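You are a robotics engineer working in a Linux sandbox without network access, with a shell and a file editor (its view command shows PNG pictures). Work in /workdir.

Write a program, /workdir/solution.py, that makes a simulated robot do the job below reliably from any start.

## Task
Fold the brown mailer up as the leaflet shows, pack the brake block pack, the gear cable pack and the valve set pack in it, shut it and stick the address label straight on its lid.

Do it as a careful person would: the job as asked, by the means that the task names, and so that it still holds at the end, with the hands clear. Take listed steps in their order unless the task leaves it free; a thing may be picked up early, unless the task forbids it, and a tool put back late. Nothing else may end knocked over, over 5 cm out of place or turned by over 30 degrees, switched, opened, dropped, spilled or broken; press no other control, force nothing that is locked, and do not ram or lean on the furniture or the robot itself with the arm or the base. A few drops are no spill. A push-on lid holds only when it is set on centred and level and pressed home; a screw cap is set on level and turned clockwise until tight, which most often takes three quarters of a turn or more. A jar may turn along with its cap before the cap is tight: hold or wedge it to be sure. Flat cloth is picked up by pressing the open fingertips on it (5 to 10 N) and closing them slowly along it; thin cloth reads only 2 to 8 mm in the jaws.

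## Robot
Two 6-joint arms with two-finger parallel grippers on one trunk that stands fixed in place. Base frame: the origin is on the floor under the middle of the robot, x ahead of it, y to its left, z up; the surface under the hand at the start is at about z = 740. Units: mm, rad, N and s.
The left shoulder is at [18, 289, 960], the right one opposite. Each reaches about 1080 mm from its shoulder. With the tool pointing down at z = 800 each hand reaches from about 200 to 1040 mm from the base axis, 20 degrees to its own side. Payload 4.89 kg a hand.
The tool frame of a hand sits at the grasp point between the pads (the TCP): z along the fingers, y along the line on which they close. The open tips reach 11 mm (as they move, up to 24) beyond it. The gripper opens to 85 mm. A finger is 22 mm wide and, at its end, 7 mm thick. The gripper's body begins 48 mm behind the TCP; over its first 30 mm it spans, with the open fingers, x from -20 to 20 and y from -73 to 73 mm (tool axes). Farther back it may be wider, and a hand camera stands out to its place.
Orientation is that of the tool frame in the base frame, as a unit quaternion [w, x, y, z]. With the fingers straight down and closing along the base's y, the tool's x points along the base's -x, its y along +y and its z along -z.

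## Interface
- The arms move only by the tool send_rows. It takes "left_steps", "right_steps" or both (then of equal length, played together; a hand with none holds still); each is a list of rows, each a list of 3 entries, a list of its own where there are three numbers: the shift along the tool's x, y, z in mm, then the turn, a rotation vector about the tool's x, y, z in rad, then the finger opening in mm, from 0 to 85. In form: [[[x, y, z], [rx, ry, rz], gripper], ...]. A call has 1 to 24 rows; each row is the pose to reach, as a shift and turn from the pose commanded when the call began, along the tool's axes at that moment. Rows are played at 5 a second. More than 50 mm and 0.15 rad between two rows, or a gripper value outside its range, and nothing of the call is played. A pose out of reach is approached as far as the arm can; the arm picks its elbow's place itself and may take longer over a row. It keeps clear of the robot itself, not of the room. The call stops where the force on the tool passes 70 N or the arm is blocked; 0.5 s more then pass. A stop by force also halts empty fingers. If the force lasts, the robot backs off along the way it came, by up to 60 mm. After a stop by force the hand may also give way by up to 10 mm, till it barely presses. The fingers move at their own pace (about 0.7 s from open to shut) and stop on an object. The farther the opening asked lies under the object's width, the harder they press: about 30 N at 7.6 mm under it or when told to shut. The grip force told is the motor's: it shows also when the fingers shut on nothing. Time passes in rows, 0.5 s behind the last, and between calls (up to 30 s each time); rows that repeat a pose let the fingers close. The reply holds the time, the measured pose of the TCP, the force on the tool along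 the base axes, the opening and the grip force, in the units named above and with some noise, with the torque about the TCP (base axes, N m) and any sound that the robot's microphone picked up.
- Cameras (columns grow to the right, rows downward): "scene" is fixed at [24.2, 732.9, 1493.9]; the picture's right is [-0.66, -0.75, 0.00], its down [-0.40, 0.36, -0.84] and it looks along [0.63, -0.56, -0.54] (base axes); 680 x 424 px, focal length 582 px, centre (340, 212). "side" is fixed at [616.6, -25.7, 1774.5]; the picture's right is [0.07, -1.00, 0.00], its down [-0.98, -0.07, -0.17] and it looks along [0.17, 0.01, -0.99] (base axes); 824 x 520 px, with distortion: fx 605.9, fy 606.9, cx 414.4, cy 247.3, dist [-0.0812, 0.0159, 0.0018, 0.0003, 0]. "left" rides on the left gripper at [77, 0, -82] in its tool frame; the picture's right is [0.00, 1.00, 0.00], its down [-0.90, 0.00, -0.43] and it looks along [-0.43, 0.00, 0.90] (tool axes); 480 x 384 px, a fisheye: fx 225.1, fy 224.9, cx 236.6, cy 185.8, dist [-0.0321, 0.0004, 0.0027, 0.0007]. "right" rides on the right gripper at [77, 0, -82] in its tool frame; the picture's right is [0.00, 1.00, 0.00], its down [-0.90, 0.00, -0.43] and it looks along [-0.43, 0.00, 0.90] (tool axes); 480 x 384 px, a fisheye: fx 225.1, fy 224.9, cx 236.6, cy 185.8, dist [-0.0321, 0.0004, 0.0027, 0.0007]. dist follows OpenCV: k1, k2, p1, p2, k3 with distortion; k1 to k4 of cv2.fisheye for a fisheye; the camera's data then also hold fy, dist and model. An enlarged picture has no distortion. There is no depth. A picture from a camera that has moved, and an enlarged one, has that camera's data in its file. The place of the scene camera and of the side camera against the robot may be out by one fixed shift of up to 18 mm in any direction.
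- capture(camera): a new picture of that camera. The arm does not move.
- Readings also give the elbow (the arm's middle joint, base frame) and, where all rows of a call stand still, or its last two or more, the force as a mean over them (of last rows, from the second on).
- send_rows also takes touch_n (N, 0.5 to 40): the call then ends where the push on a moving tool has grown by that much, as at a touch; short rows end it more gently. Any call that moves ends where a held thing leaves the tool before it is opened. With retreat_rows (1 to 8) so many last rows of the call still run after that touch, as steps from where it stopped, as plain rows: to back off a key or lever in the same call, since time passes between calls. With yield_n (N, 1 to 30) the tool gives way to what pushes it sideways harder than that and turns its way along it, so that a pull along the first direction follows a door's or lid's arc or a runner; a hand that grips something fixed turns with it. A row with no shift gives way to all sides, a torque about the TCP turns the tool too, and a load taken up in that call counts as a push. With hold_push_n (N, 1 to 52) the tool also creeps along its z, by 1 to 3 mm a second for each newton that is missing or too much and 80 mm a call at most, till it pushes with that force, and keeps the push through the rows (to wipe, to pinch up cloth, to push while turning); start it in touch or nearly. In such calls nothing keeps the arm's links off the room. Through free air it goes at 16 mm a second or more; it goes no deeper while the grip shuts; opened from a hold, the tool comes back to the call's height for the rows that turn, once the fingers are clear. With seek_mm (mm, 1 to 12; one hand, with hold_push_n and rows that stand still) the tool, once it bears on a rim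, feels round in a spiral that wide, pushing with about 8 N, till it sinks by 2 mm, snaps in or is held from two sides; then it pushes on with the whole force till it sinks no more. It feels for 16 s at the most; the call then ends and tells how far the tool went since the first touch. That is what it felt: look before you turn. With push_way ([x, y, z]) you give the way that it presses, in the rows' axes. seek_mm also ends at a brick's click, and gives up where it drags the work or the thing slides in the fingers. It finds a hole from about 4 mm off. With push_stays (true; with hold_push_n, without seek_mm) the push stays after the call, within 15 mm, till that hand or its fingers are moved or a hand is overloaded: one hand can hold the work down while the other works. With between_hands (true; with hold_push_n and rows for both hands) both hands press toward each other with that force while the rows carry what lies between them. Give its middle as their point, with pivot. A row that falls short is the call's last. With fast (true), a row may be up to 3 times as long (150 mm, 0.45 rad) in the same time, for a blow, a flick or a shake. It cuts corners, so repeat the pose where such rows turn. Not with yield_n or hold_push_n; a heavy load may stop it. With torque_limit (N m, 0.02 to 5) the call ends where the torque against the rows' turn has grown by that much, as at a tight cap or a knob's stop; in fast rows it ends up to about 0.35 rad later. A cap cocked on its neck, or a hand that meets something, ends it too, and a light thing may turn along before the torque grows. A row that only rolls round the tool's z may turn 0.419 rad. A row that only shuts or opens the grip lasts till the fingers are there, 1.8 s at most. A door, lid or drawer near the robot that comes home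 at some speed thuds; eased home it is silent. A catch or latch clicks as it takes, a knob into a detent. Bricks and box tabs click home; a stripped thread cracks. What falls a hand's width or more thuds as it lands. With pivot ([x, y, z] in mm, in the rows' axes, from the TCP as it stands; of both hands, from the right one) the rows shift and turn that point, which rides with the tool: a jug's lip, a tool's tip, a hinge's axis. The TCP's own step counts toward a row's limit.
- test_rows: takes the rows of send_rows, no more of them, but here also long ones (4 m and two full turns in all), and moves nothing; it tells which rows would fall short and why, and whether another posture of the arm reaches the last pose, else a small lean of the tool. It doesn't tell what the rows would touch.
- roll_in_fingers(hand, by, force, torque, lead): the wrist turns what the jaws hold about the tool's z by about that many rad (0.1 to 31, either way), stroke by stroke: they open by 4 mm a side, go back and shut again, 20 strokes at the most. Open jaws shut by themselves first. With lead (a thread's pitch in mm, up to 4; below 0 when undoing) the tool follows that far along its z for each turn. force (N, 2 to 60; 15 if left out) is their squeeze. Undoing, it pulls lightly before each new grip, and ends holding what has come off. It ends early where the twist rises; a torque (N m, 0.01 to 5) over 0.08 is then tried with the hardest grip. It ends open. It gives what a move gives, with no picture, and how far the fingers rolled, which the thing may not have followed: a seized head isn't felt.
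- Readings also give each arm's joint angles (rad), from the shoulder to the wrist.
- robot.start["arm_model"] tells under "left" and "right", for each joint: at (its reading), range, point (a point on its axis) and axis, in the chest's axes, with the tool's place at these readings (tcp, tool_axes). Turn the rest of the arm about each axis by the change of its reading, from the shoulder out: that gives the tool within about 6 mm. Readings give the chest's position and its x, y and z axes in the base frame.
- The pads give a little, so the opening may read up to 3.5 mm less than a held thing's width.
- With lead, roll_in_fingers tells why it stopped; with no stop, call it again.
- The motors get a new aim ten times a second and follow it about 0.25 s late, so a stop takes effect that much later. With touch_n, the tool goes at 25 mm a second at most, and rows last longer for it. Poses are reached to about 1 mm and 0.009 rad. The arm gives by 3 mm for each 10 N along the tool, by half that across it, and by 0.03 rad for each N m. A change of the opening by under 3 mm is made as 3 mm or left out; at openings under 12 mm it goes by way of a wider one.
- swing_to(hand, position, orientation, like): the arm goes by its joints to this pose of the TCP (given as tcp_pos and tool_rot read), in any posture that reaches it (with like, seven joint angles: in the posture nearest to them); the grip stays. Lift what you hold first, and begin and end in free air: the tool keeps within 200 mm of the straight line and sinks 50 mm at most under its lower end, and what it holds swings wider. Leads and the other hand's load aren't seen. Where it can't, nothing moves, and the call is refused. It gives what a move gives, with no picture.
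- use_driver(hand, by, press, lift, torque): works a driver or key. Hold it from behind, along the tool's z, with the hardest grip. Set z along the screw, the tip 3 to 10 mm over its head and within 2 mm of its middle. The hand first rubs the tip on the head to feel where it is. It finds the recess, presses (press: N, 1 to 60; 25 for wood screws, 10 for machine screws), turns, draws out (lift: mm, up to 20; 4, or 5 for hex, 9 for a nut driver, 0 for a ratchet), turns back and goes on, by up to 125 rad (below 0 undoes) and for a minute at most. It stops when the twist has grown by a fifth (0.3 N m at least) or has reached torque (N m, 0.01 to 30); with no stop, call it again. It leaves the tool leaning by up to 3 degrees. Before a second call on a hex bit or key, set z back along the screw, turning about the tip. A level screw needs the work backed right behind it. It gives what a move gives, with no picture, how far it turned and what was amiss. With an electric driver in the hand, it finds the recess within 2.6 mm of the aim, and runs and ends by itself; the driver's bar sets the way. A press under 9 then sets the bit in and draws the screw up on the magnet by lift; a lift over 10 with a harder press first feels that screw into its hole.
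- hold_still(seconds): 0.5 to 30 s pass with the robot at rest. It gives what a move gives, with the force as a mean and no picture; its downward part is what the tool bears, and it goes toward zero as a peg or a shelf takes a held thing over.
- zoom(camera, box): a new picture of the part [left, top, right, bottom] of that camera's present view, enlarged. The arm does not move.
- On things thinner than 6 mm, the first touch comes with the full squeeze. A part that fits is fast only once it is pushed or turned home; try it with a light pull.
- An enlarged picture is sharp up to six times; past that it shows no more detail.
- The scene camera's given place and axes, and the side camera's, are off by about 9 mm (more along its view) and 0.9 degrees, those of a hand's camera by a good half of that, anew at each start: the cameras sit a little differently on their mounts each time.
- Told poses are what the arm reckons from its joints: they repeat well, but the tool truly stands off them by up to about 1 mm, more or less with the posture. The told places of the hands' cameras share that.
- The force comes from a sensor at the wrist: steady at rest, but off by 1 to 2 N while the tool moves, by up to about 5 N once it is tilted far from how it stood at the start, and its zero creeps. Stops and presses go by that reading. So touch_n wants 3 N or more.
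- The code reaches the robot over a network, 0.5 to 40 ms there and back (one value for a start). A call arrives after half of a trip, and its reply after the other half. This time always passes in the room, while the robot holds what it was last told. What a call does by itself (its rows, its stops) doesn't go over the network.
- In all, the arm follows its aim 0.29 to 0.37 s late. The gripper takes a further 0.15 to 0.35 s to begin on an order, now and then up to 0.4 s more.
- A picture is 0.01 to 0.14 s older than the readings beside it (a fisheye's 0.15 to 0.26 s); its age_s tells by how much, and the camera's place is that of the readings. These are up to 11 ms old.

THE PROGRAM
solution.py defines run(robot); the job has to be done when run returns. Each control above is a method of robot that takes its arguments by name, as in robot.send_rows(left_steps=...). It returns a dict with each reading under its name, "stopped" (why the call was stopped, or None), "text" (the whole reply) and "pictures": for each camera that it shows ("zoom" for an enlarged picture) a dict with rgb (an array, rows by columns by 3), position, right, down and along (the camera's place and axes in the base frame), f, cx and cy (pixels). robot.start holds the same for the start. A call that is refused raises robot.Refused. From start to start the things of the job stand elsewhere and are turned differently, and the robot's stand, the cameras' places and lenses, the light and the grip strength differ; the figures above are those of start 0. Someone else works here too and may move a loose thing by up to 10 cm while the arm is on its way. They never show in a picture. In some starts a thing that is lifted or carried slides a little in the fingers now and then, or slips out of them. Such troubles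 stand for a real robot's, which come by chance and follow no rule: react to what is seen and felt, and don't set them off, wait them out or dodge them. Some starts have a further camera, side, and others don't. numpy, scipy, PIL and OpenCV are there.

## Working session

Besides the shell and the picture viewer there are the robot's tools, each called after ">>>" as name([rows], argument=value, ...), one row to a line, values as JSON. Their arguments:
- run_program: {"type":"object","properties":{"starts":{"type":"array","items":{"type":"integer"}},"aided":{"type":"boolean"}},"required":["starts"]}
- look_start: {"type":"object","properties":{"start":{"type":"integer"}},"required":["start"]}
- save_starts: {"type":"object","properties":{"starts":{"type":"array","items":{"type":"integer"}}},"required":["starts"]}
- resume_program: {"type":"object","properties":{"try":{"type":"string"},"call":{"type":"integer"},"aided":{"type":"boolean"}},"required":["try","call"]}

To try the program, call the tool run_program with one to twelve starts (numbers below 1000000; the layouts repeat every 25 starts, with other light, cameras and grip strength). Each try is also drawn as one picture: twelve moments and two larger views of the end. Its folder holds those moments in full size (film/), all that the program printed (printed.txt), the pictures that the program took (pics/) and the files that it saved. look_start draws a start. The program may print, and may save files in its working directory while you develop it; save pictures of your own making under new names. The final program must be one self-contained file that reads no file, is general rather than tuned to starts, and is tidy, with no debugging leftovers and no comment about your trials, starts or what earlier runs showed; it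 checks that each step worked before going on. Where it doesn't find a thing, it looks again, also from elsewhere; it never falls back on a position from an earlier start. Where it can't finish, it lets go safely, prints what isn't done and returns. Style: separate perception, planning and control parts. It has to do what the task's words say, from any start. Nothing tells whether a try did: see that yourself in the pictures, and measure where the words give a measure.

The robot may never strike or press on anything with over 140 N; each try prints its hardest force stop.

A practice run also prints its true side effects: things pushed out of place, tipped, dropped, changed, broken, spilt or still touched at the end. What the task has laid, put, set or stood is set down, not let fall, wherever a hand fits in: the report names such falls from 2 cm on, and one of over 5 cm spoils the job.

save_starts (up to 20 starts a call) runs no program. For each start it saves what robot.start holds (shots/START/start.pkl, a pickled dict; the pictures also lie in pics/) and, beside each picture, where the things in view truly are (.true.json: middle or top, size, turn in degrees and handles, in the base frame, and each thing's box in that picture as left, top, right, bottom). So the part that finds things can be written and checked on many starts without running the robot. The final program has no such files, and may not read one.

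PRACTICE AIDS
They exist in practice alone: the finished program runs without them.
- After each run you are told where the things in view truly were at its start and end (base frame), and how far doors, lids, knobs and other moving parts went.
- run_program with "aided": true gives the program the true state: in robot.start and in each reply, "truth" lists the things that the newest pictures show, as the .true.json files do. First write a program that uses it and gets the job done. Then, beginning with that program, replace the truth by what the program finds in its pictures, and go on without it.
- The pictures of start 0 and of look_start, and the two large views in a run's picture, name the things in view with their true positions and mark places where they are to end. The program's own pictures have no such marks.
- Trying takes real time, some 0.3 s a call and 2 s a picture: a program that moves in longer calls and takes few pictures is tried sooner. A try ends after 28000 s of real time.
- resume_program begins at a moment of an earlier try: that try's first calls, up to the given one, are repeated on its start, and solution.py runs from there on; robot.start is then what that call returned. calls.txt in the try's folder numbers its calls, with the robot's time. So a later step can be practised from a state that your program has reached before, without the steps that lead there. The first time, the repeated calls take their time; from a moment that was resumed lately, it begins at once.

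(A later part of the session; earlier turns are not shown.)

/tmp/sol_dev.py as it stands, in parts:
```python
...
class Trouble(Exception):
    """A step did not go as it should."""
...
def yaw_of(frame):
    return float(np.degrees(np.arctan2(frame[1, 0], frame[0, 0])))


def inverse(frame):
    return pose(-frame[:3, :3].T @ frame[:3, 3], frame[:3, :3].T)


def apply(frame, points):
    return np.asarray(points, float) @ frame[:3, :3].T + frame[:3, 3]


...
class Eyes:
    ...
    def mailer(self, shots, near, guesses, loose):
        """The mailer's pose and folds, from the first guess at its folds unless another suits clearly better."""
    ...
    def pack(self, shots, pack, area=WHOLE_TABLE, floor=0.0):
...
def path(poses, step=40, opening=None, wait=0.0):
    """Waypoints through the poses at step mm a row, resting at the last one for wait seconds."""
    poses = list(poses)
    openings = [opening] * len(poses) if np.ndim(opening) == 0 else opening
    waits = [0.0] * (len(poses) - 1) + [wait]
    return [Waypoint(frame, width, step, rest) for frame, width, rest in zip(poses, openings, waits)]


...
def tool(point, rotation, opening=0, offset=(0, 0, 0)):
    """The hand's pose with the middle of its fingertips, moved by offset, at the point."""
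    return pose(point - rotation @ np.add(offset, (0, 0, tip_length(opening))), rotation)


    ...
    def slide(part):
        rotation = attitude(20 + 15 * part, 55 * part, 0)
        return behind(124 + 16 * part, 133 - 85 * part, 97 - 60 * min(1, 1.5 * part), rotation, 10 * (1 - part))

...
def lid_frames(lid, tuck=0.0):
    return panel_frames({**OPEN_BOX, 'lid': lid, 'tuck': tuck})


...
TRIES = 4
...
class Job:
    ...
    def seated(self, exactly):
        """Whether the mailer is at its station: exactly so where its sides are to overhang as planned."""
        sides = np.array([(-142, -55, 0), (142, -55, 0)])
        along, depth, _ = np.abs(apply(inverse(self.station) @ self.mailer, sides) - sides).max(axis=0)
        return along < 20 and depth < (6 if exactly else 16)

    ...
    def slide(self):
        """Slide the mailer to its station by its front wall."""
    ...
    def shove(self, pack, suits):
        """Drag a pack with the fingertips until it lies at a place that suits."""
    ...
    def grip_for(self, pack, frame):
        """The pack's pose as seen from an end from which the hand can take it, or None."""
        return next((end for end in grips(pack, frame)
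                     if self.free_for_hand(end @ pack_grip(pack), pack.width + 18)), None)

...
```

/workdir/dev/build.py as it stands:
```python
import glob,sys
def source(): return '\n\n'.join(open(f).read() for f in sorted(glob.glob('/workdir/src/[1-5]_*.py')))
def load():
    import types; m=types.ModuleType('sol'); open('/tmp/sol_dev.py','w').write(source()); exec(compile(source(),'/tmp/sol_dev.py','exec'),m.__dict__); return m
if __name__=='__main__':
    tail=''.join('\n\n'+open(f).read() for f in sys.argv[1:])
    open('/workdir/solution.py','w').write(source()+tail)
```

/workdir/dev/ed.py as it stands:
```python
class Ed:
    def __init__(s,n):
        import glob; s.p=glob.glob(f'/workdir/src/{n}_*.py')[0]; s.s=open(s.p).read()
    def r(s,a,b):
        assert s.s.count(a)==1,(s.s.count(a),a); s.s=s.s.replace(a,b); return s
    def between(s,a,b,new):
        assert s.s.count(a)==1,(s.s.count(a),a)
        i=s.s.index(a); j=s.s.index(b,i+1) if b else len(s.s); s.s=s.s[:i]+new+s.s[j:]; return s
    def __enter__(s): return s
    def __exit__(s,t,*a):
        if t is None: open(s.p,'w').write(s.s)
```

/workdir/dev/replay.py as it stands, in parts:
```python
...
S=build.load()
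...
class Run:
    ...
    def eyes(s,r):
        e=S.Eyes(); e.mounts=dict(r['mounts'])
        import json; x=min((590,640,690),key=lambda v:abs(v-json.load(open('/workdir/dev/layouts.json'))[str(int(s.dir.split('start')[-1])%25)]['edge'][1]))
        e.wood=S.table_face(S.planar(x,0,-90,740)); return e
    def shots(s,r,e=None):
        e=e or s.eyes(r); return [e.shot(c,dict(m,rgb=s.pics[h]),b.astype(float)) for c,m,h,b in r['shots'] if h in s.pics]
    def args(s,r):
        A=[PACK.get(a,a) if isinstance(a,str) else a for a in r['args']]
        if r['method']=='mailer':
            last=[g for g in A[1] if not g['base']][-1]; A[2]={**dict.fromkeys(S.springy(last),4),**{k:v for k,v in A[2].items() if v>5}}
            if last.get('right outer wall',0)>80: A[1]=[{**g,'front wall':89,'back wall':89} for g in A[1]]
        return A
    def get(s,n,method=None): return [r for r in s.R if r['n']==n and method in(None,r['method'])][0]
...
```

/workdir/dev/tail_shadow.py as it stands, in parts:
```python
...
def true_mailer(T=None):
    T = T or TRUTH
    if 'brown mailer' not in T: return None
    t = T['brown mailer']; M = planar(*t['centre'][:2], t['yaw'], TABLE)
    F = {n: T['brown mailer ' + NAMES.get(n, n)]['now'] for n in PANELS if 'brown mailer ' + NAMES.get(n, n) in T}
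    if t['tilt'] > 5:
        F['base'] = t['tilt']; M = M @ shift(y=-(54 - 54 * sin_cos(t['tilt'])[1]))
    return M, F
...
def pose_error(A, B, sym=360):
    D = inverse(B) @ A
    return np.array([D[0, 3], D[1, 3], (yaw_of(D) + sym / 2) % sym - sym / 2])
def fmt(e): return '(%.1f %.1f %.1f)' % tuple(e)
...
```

View /workdir/pics/t.png

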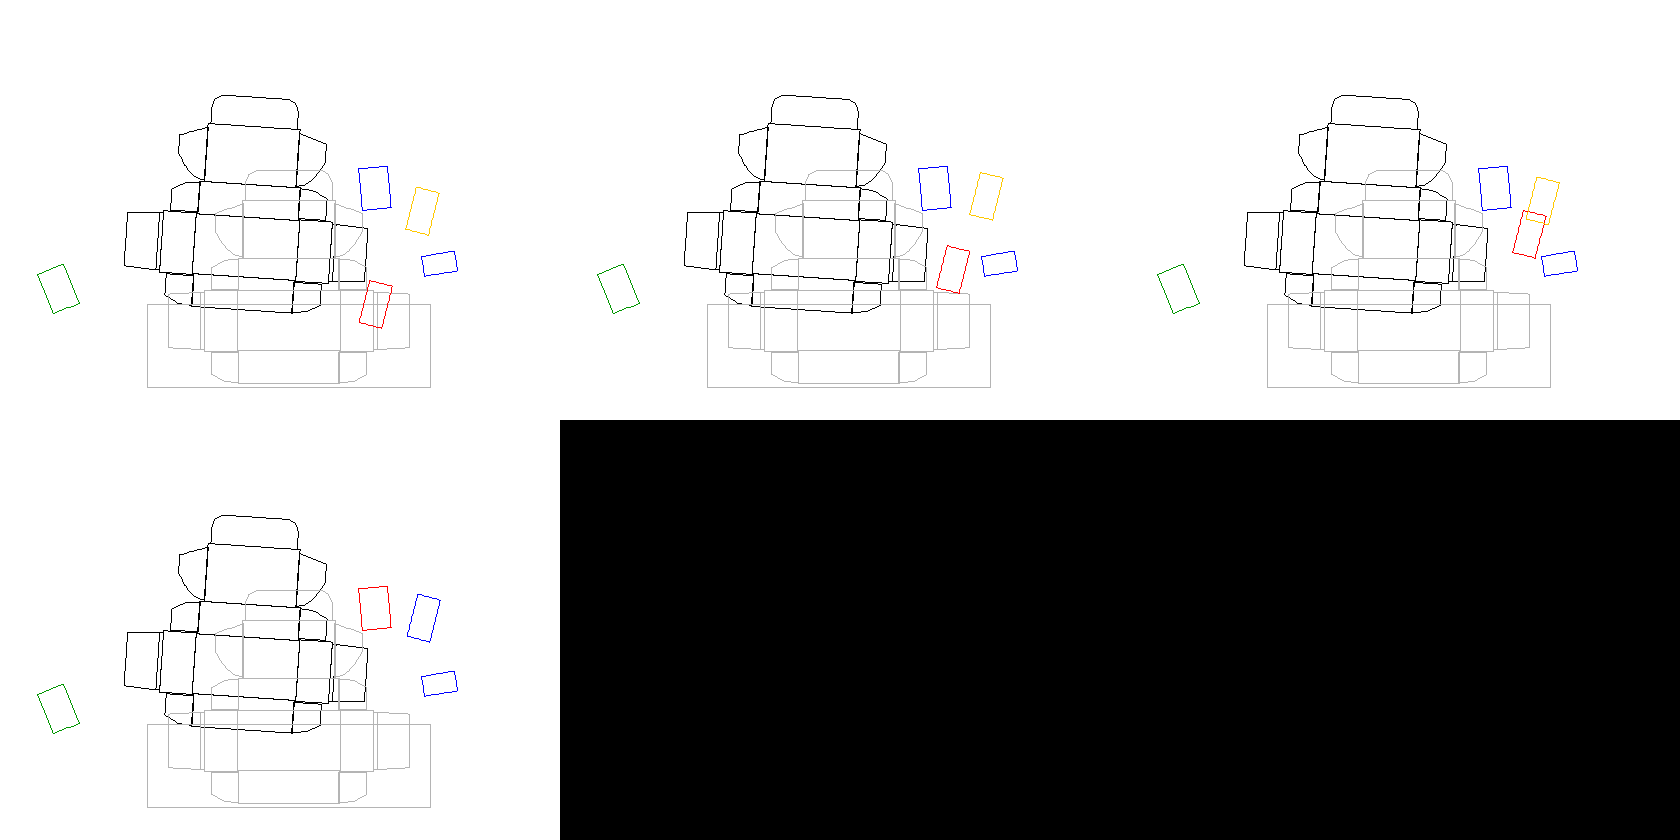

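View /workdir/pics/tops.png

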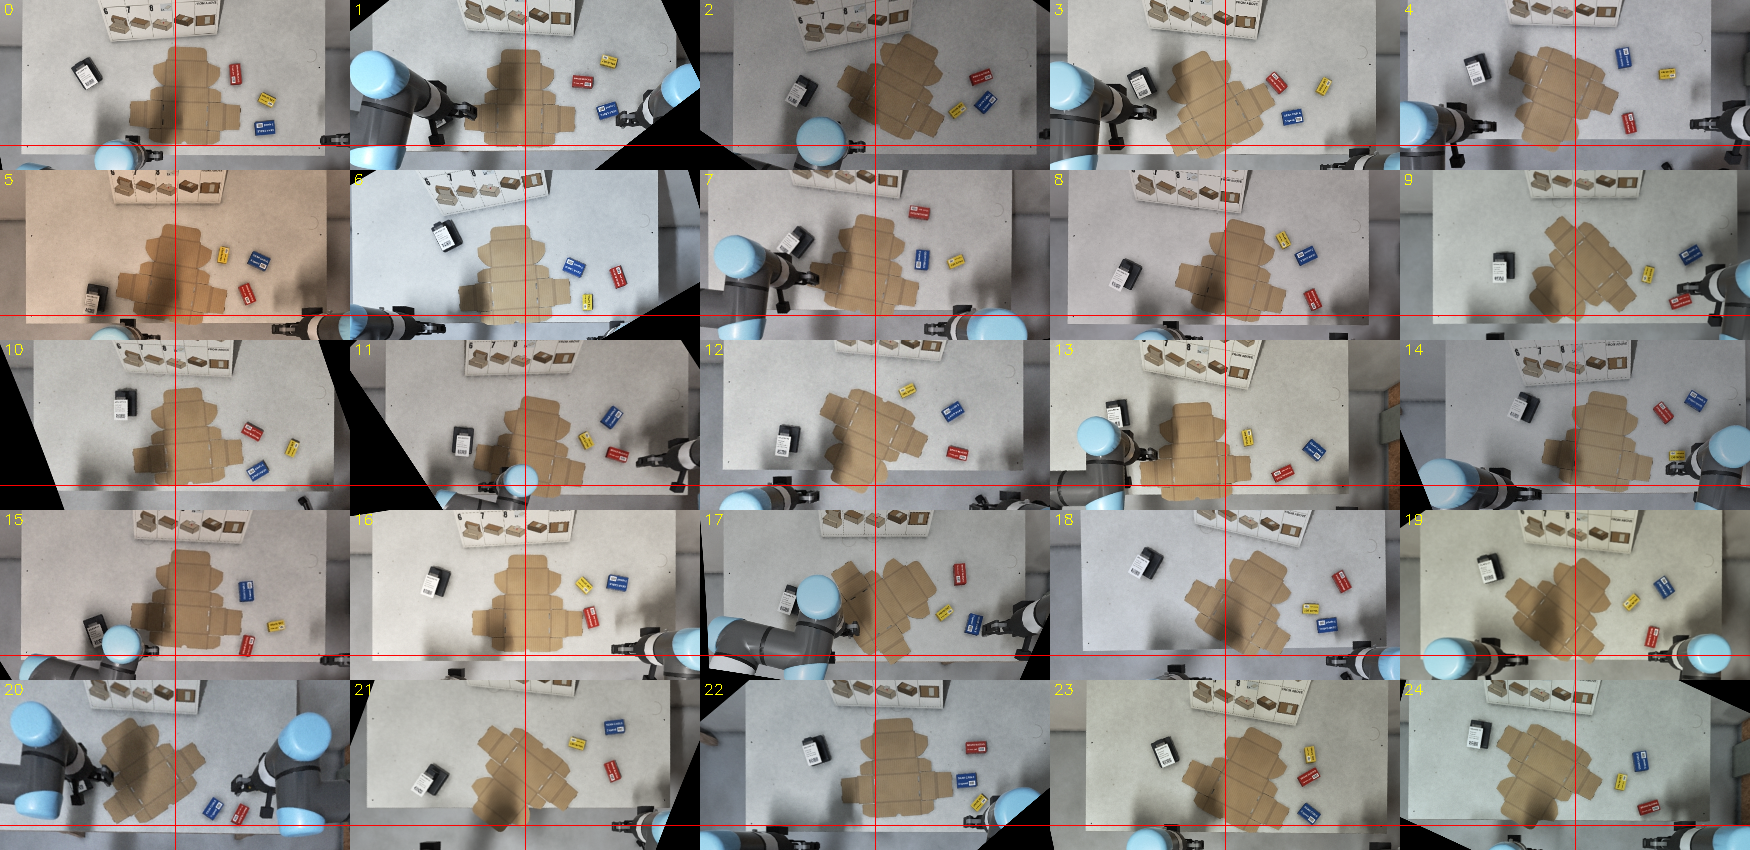

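```bash
cd /workdir; export OMP_NUM_THREADS=1; python3 - <<'E'
import sys; sys.path.insert(0,'dev')
from ed import Ed
with Ed(3) as e:
    e.r("max(start[0, 3], 880)","max(start[0, 3], 920)")
    e.r("""        raise Trouble(f'there is no free place for the {pack.name}')
""","""        return None
""")
    e.r('''"""The nearest pose that suits, to which a pack can be shoved without meeting anything."""''','''"""The nearest pose that suits, to which a pack can be shoved without meeting anything, or None."""''')
    e.r('''def lid_frames(''','''def lid_frames(''')
    e.r('''WALL_PINCH = tool(''','''SHUT = {'lid': 91, 'tuck': 90, 'back wall': 91}
WALL_PINCH = tool(''')
with Ed(5) as e:
    e.r('''        """Drag a pack with the fingertips until it lies at a place that suits."""
''','''        """Drag a pack with the fingertips until it lies at a place that suits. Tells whether it does."""
''')
    e.r('''            if suits(start):
                return
''','''            if suits(start):
                return True
''')
    e.r('''            if press is None:
                raise Trouble(f'the {pack.name} is out of reach')
''','''            if press is None:
                break
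''')
    e.r('''            way = (spot - start)[:3, 3]
''','''            if spot is None:
                break
            way = (spot - start)[:3, 3]
''')
    e.r('''        raise Trouble(f'the {pack.name} does not follow the fingers')
''','''        return False
''')
    e.r('''            self.shove(pack, lambda spot: self.grip_for(pack, spot) is not None)
''','''            if not self.shove(pack, lambda spot: self.grip_for(pack, spot) is not None):
                break
''')
    e.r('''        for _ in range(TRIES):
            if not blocking:
''','''        for _ in range(2):
            if not blocking:
''')
    e.r("[{'lid': 91, 'tuck': 90}, {'lid': 70, 'tuck': 90}, {'lid': 48, 'tuck': 70}], {'lid': (86, 96)})","[SHUT, {'lid': 70, 'tuck': 90}, {'lid': 48, 'tuck': 70}], {'lid': (82, 98)})\n        self.folds.update(SHUT)")
    e.r("self.folds.update({**closed, 'front wall': 89, 'back wall': 89})","self.folds.update({**closed, 'front wall': 90, 'back wall': 89.5})")
    e.r('''        """Bring the mailer to its station, if it is not there."""
''','''        """Bring the mailer to its station, if it is not there and its lid is not in the way."""
''')
    e.r('''            if self.seated(exactly):
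                return
            self.slide()''','''            if self.seated(exactly) or self.folds.get('lid', 0) > 35:
                return
            self.slide()''')
with Ed(1) as e:
    e.r('''    return sorted(bent - held - ({'front wall', 'back wall'} if closed else set()))
''','''    return sorted(bent - held - ({'front wall', 'back wall'} if closed else set())) if folds.get('lid', 0) < 91 else []
''')
E
X="" python3 - <<'E'
import sys; sys.path.insert(0,'/workdir/dev')
from replay import *
for name in ('082_start25','082_start28','082_start31','082_start33','082_start35','081_start5','077_start7'):
    run=Run(name); o=[]
    for r in run.R:
        if r['method']!='mailer': continue
        M,F=S.true_mailer(r['truth'])
        if F.get('lid',0)<60: continue
        e=run.eyes(r); sh=run.shots(r,e); near,G,loose=run.args(r)
        G=[{**G[0],**S.SHUT,'front wall':90}]+G[1:]
        g=e.mailer(sh,near,G,loose); g2=e.mailer(sh,near,G[:1],{})
        o.append(f"{len(sh)}{S.fmt(S.pose_error(g[0],M))}lid{g[1]['lid']:.0f} rigid{S.fmt(S.pose_error(g2[0],M))}")
    print(name,*o[:3])
E
```

```text
082_start25 2(-0.4 -0.3 0.1)lid88 rigid(-0.3 -0.3 0.1) 1(-1.0 -0.2 0.0)lid91 rigid(-1.0 -0.2 0.0) 2(-0.5 -0.4 0.1)lid83 rigid(-0.3 -0.3 0.1)
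082_start28 2(1.5 -1.2 -0.6)lid91 rigid(1.5 -1.2 -0.6) 1(0.9 -2.3 -0.3)lid91 rigid(0.9 -2.3 -0.3) 2(1.0 -0.9 -0.5)lid91 rigid(1.0 -0.9 -0.5)
082_start31 2(0.2 -0.6 -0.3)lid87 rigid(0.2 -0.6 -0.3) 2(0.4 -0.3 -0.5)lid91 rigid(0.4 -0.3 -0.5) 2(0.4 -0.4 -0.4)lid91 rigid(0.4 -0.4 -0.4)
082_start33 2(-1.1 -0.5 0.1)lid88 rigid(-1.1 -0.5 0.1) 1(-2.0 -0.8 0.1)lid91 rigid(-2.0 -0.8 0.1) 2(-0.6 -0.3 0.0)lid88 rigid(-0.6 -0.2 0.0)
082_start35 2(-1.4 -0.5 0.3)lid83 rigid(-1.4 -0.4 0.4) 1(-1.9 -0.4 0.2)lid91 rigid(-1.9 -0.4 0.2) 2(-1.1 -0.3 0.1)lid83 rigid(-1.1 -0.2 0.1)
081_start5 2(0.5 -0.6 -0.4)lid84 rigid(0.6 -0.5 -0.3) 1(-0.3 -0.5 -0.3)lid91 rigid(-0.3 -0.5 -0.3) 2(0.8 -0.5 -0.5)lid84 rigid(0.8 -0.4 -0.5)
077_start7 2(1.5 -0.5 0.3)lid84 rigid(1.6 -0.5 0.3) 1(-0.3 -0.3 -0.3)lid91 rigid(-0.3 -0.3 -0.3) 2(1.1 0.0 0.1)lid84 rigid(1.1 0.1 0.2)
```

```bash
cd /workdir; export OMP_NUM_THREADS=1; python3 - <<'E'
import sys; sys.path.insert(0,'dev')
from ed import Ed
with Ed(1) as e:
    e.r('''    return sorted(bent - held - ({'front wall', 'back wall'} if closed else set())) if folds.get('lid', 0) < 91 else []
''','''    return sorted(bent - held - ({'front wall', 'back wall'} if closed else set()))
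''')
with Ed(5) as e:
    e.r("{'lid': (82, 98)}","{'lid': (78, 98)}")
E
cat > dev/t17.py <<'E'
"""in-hand drift of packs and label, final poses"""
import sys; sys.path.insert(0,'/workdir/dev')
from replay import *
for name in sys.argv[1:]:
  for d in sorted(glob.glob(f'/workdir/runs/{name}*')):
    try: L=pickle.load(open(d+'/log.pkl','rb'))
    except Exception: continue
    o=[]
    for p in S.PACKS:
        H=[]
        for r in L:
            T,A,f,w=r['hands']['right']; t=r['truth'].get(p.name)
            if t and ('put_in' in r['tag'] or 'pick' in r['tag']) and abs(w-p.width)<3.5 and np.linalg.norm(t['centre']-T[:3,3])<60: H.append(S.apply(S.inverse(T),t['centre']))
        if H and np.abs(np.array(H)-H[0]).max()>2: o.append(p.name[:5]+str(np.round(np.array(H)-H[0]).astype(int)[-1].tolist()))
    M,F=S.true_mailer(L[-1]['truth']); T=L[-1]['truth']
    for n in [p.name for p in S.PACKS]+['address label']:
        t=T[n]; c=S.apply(S.inverse(M),t['centre']); o.append(f"{n[:2]}({c[0]:.0f},{c[1]:.0f},{c[2]:.0f})y{(t['yaw']-S.yaw_of(M)+90)%180-90 if 'label' in n else (t['yaw']-S.yaw_of(M))%180-90:.0f}t{t['tilt']:.0f}")
    print(d.split('/')[-1],*o,f"lid{F.get('lid',0):.0f}")
E
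python3 dev/t17.py 06 070 077 081 082
```

```text
081_start12 brake[3, 44, 12] br(-49,10,12)y-1t0 ge(43,9,11)y-1t0 va(-6,8,11)y-1t0 ad(19,-3,60)y0t3 lid92
081_start5 brake[2, 44, 13] br(-47,6,12)y0t0 ge(46,4,11)y0t0 va(-3,6,11)y0t0 ad(18,-0,60)y-1t3 lid92
081_start9 brake[3, 44, 13] br(-49,7,12)y1t0 ge(43,6,11)y0t0 va(-5,7,11)y1t0 ad(17,0,60)y0t3 lid92
082_start25 brake[2, 43, 12] br(-48,5,12)y0t0 ge(44,6,11)y1t0 va(-5,5,11)y1t0 ad(17,-3,60)y-1t3 lid92
082_start28 brake[1, 42, 13] br(-45,8,12)y0t0 ge(46,7,11)y0t0 va(-3,8,11)y0t0 ad(19,-4,60)y0t3 lid92
082_start31 brake[3, 44, 13] br(-48,6,12)y0t0 ge(45,7,11)y0t0 va(-4,7,11)y0t0 ad(-228,245,60)y26t0 lid91
082_start33 brake[2, 43, 13] br(-48,6,12)y0t0 ge(45,7,11)y1t0 va(-4,6,11)y1t0 ad(17,-2,60)y0t3 lid92
082_start35 brake[2, 43, 13] br(-48,5,12)y0t0 ge(45,8,11)y0t0 va(-4,6,11)y1t0 ad(17,1,61)y-2t3 lid92
082_start36 br(330,101,9)y83t0 ge(283,242,8)y-27t0 va(201,135,8)y37t0 ad(-274,18,60)y5t0 lid-0
```

```bash
cd /workdir; python3 dev/build.py; tail -5 solution.py; python3 -c "import ast;ast.parse(open('/workdir/solution.py').read())"
```

```text
                job.let_go()
            except (Trouble, robot.Refused) as more:
                print(f'The hands could not be taken clear: {more}.')
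            return
    print('The mailer is folded, packed, shut and labelled.')
```

>>> run_program(starts=[61])

```text
start 61: the program ran to its end; ended at 849 s after 390 calls; force stops 0; side effects: none; picture: runs/083_start61/film.png
truly, at the start (base frame, mm): brown mailer middle [704.0, -12.0, 741.0], turned -100.0 degrees; brake block pack middle [746.0, -355.0, 749.0], turned -107.0 degrees; brown mailer inside top [708.0, -13.0, 743.0], turned -100.0 degrees; gear cable pack middle [893.0, -333.0, 748.0], turned -37.0 degrees; valve set pack middle [802.0, -233.0, 748.0], turned 27.0 degrees; address label middle [769.0, 255.0, 800.0], turned -95.0 degrees; brown mailer left front ear middle [643.0, 114.0, 741.0], turned to -0.0 degrees (shut 90.0, open 0.0); brown mailer front wall middle [622.0, 3.0, 741.0], turned to 0.0 degrees (shut 90.0, open 0.0); brown mailer left outer wall middle [726.0, 109.0, 741.0], turned to -0.0 degrees (shut 90.0, open 0.0); brown mailer left wall top middle [731.0, 142.0, 741.0], turned to 0.0 degrees (shut 90.0, open 0.0); brown mailer left inner wall middle [737.0, 173.0, 741.0], turned to 0.0 degrees (shut 90.0, open 0.0); brown mailer right front ear middle [603.0, -109.0, 741.0], turned to -0.0 degrees (shut 90.0, open 0.0); brown mailer right inner wall middle [671.0, -197.0, 741.0], turned to 0.0 degrees (shut 90.0, open 0.0); brown mailer left back ear middle [805.0, 86.0, 741.0], turned to 0.0 degrees (shut 90.0, open 0.0); label stand middle [801.0, 252.0, 770.0], turned -95.0 degrees; brown mailer right wall top middle [677.0, -165.0, 741.0], turned to 0.0 degrees (shut 90.0, open 0.0)
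truly, at the end (base frame, mm): brown mailer middle [654.0, 20.0, 741.0], turned -89.0 degrees; brake block pack middle [660.0, 68.0, 752.0], turned -179.0 degrees; brown mailer inside top [658.0, 20.0, 743.0], turned -89.0 degrees; gear cable pack middle [662.0, -24.0, 751.0], turned 1.0 degrees; valve set pack middle [660.0, 25.0, 751.0], turned 1.0 degrees; address label middle [655.0, 0.0, 800.0], turned -90.0 degrees; brown mailer left wall top middle [653.0, 110.0, 801.0], turned to 87.9 degrees (shut 90.0, open 0.0); brown mailer right wall top middle [656.0, -71.0, 801.0], turned to 85.9 degrees (shut 90.0, open 0.0); brown mailer left outer wall middle [653.0, 113.0, 771.0], turned to 89.5 degrees (shut 90.0, open 0.0); brown mailer right outer wall middle [656.0, -74.0, 771.0], turned to 89.5 degrees (shut 90.0, open 0.0); brown mailer right front ear middle [625.0, -71.0, 770.0], turned to 89.5 degrees (shut 90.0, open 0.0); brown mailer left front ear middle [622.0, 109.0, 770.0], turned to 89.5 degrees (shut 90.0, open 0.0); brown mailer left lid wing middle [654.0, 102.0, 777.0], turned to 90.0 degrees (shut 90.0, open 0.0); brown mailer left inner wall middle [653.0, 106.0, 772.0], turned to 91.4 degrees (shut 90.0, open 0.0); brown mailer right lid wing middle [657.0, -63.0, 777.0], turned to 89.5 degrees (shut 90.0, open 0.0); brown mailer right inner wall middle [656.0, -67.0, 772.0], turned to 93.4 degrees (shut 90.0, open 0.0)
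truly, parts that move: brown mailer left front ear turns from 90 (shut) to 0 (open) degrees: -0 at the start, -75.2 to 155.6 on the way, 89.5 at the end; brown mailer front wall turns from 90 (shut) to 0 (open) degrees: 0 at the start, 0 to 160.1 on the way, 89.3 at the end; brown mailer left outer wall turns from 90 (shut) to 0 (open) degrees: -0 at the start, -0 to 90.4 on the way, 89.5 at the end; brown mailer left wall top turns from 90 (shut) to 0 (open) degrees: 0 at the start, -0.8 to 99.6 on the way, 87.9 at the end; brown mailer left inner wall turns from 90 (shut) to 0 (open) degrees: 0 at the start, 0 to 108.3 on the way, 91.4 at the end; brown mailer right front ear turns from 90 (shut) to 0 (open) degrees: -0 at the start, -75.2 to 153.8 on the way, 89.5 at the end; brown mailer right inner wall turns from 90 (shut) to 0 (open) degrees: 0 at the start, -0.1 to 100 on the way, 93.4 at the end; brown mailer left back ear turns from 90 (shut) to 0 (open) degrees: 0 at the start, -20.2 to 146.6 on the way, 89.5 at the end
The mailer is folded, packed, shut and labelled.
```

View /workdir/runs/083_start61/film.png

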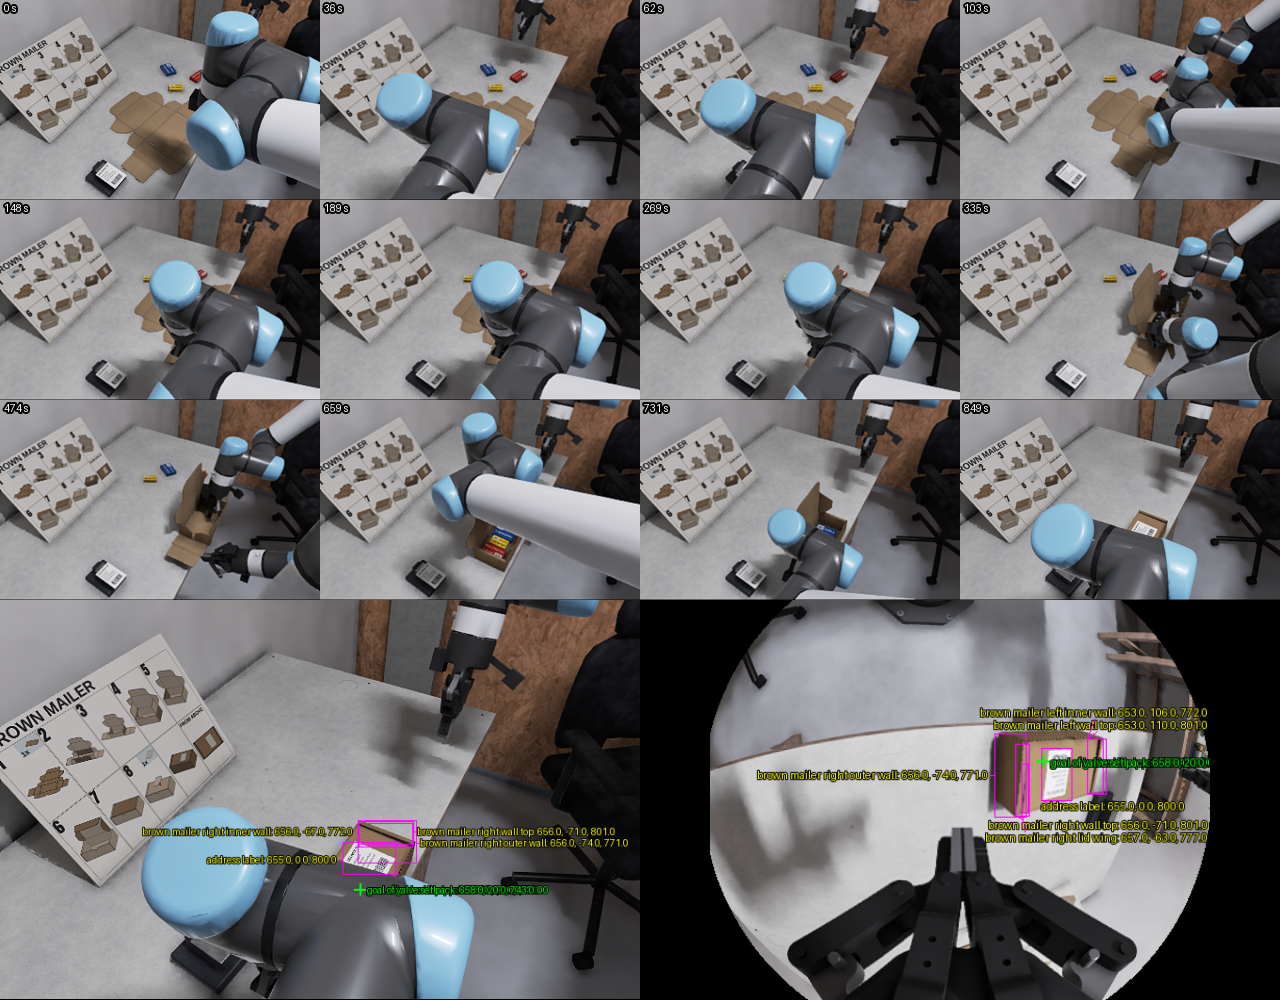

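```bash
cd /workdir; cp solution.py dev/good_083.py; python3 dev/build.py dev/tail_shadow.py
```

```text
(no output)
```

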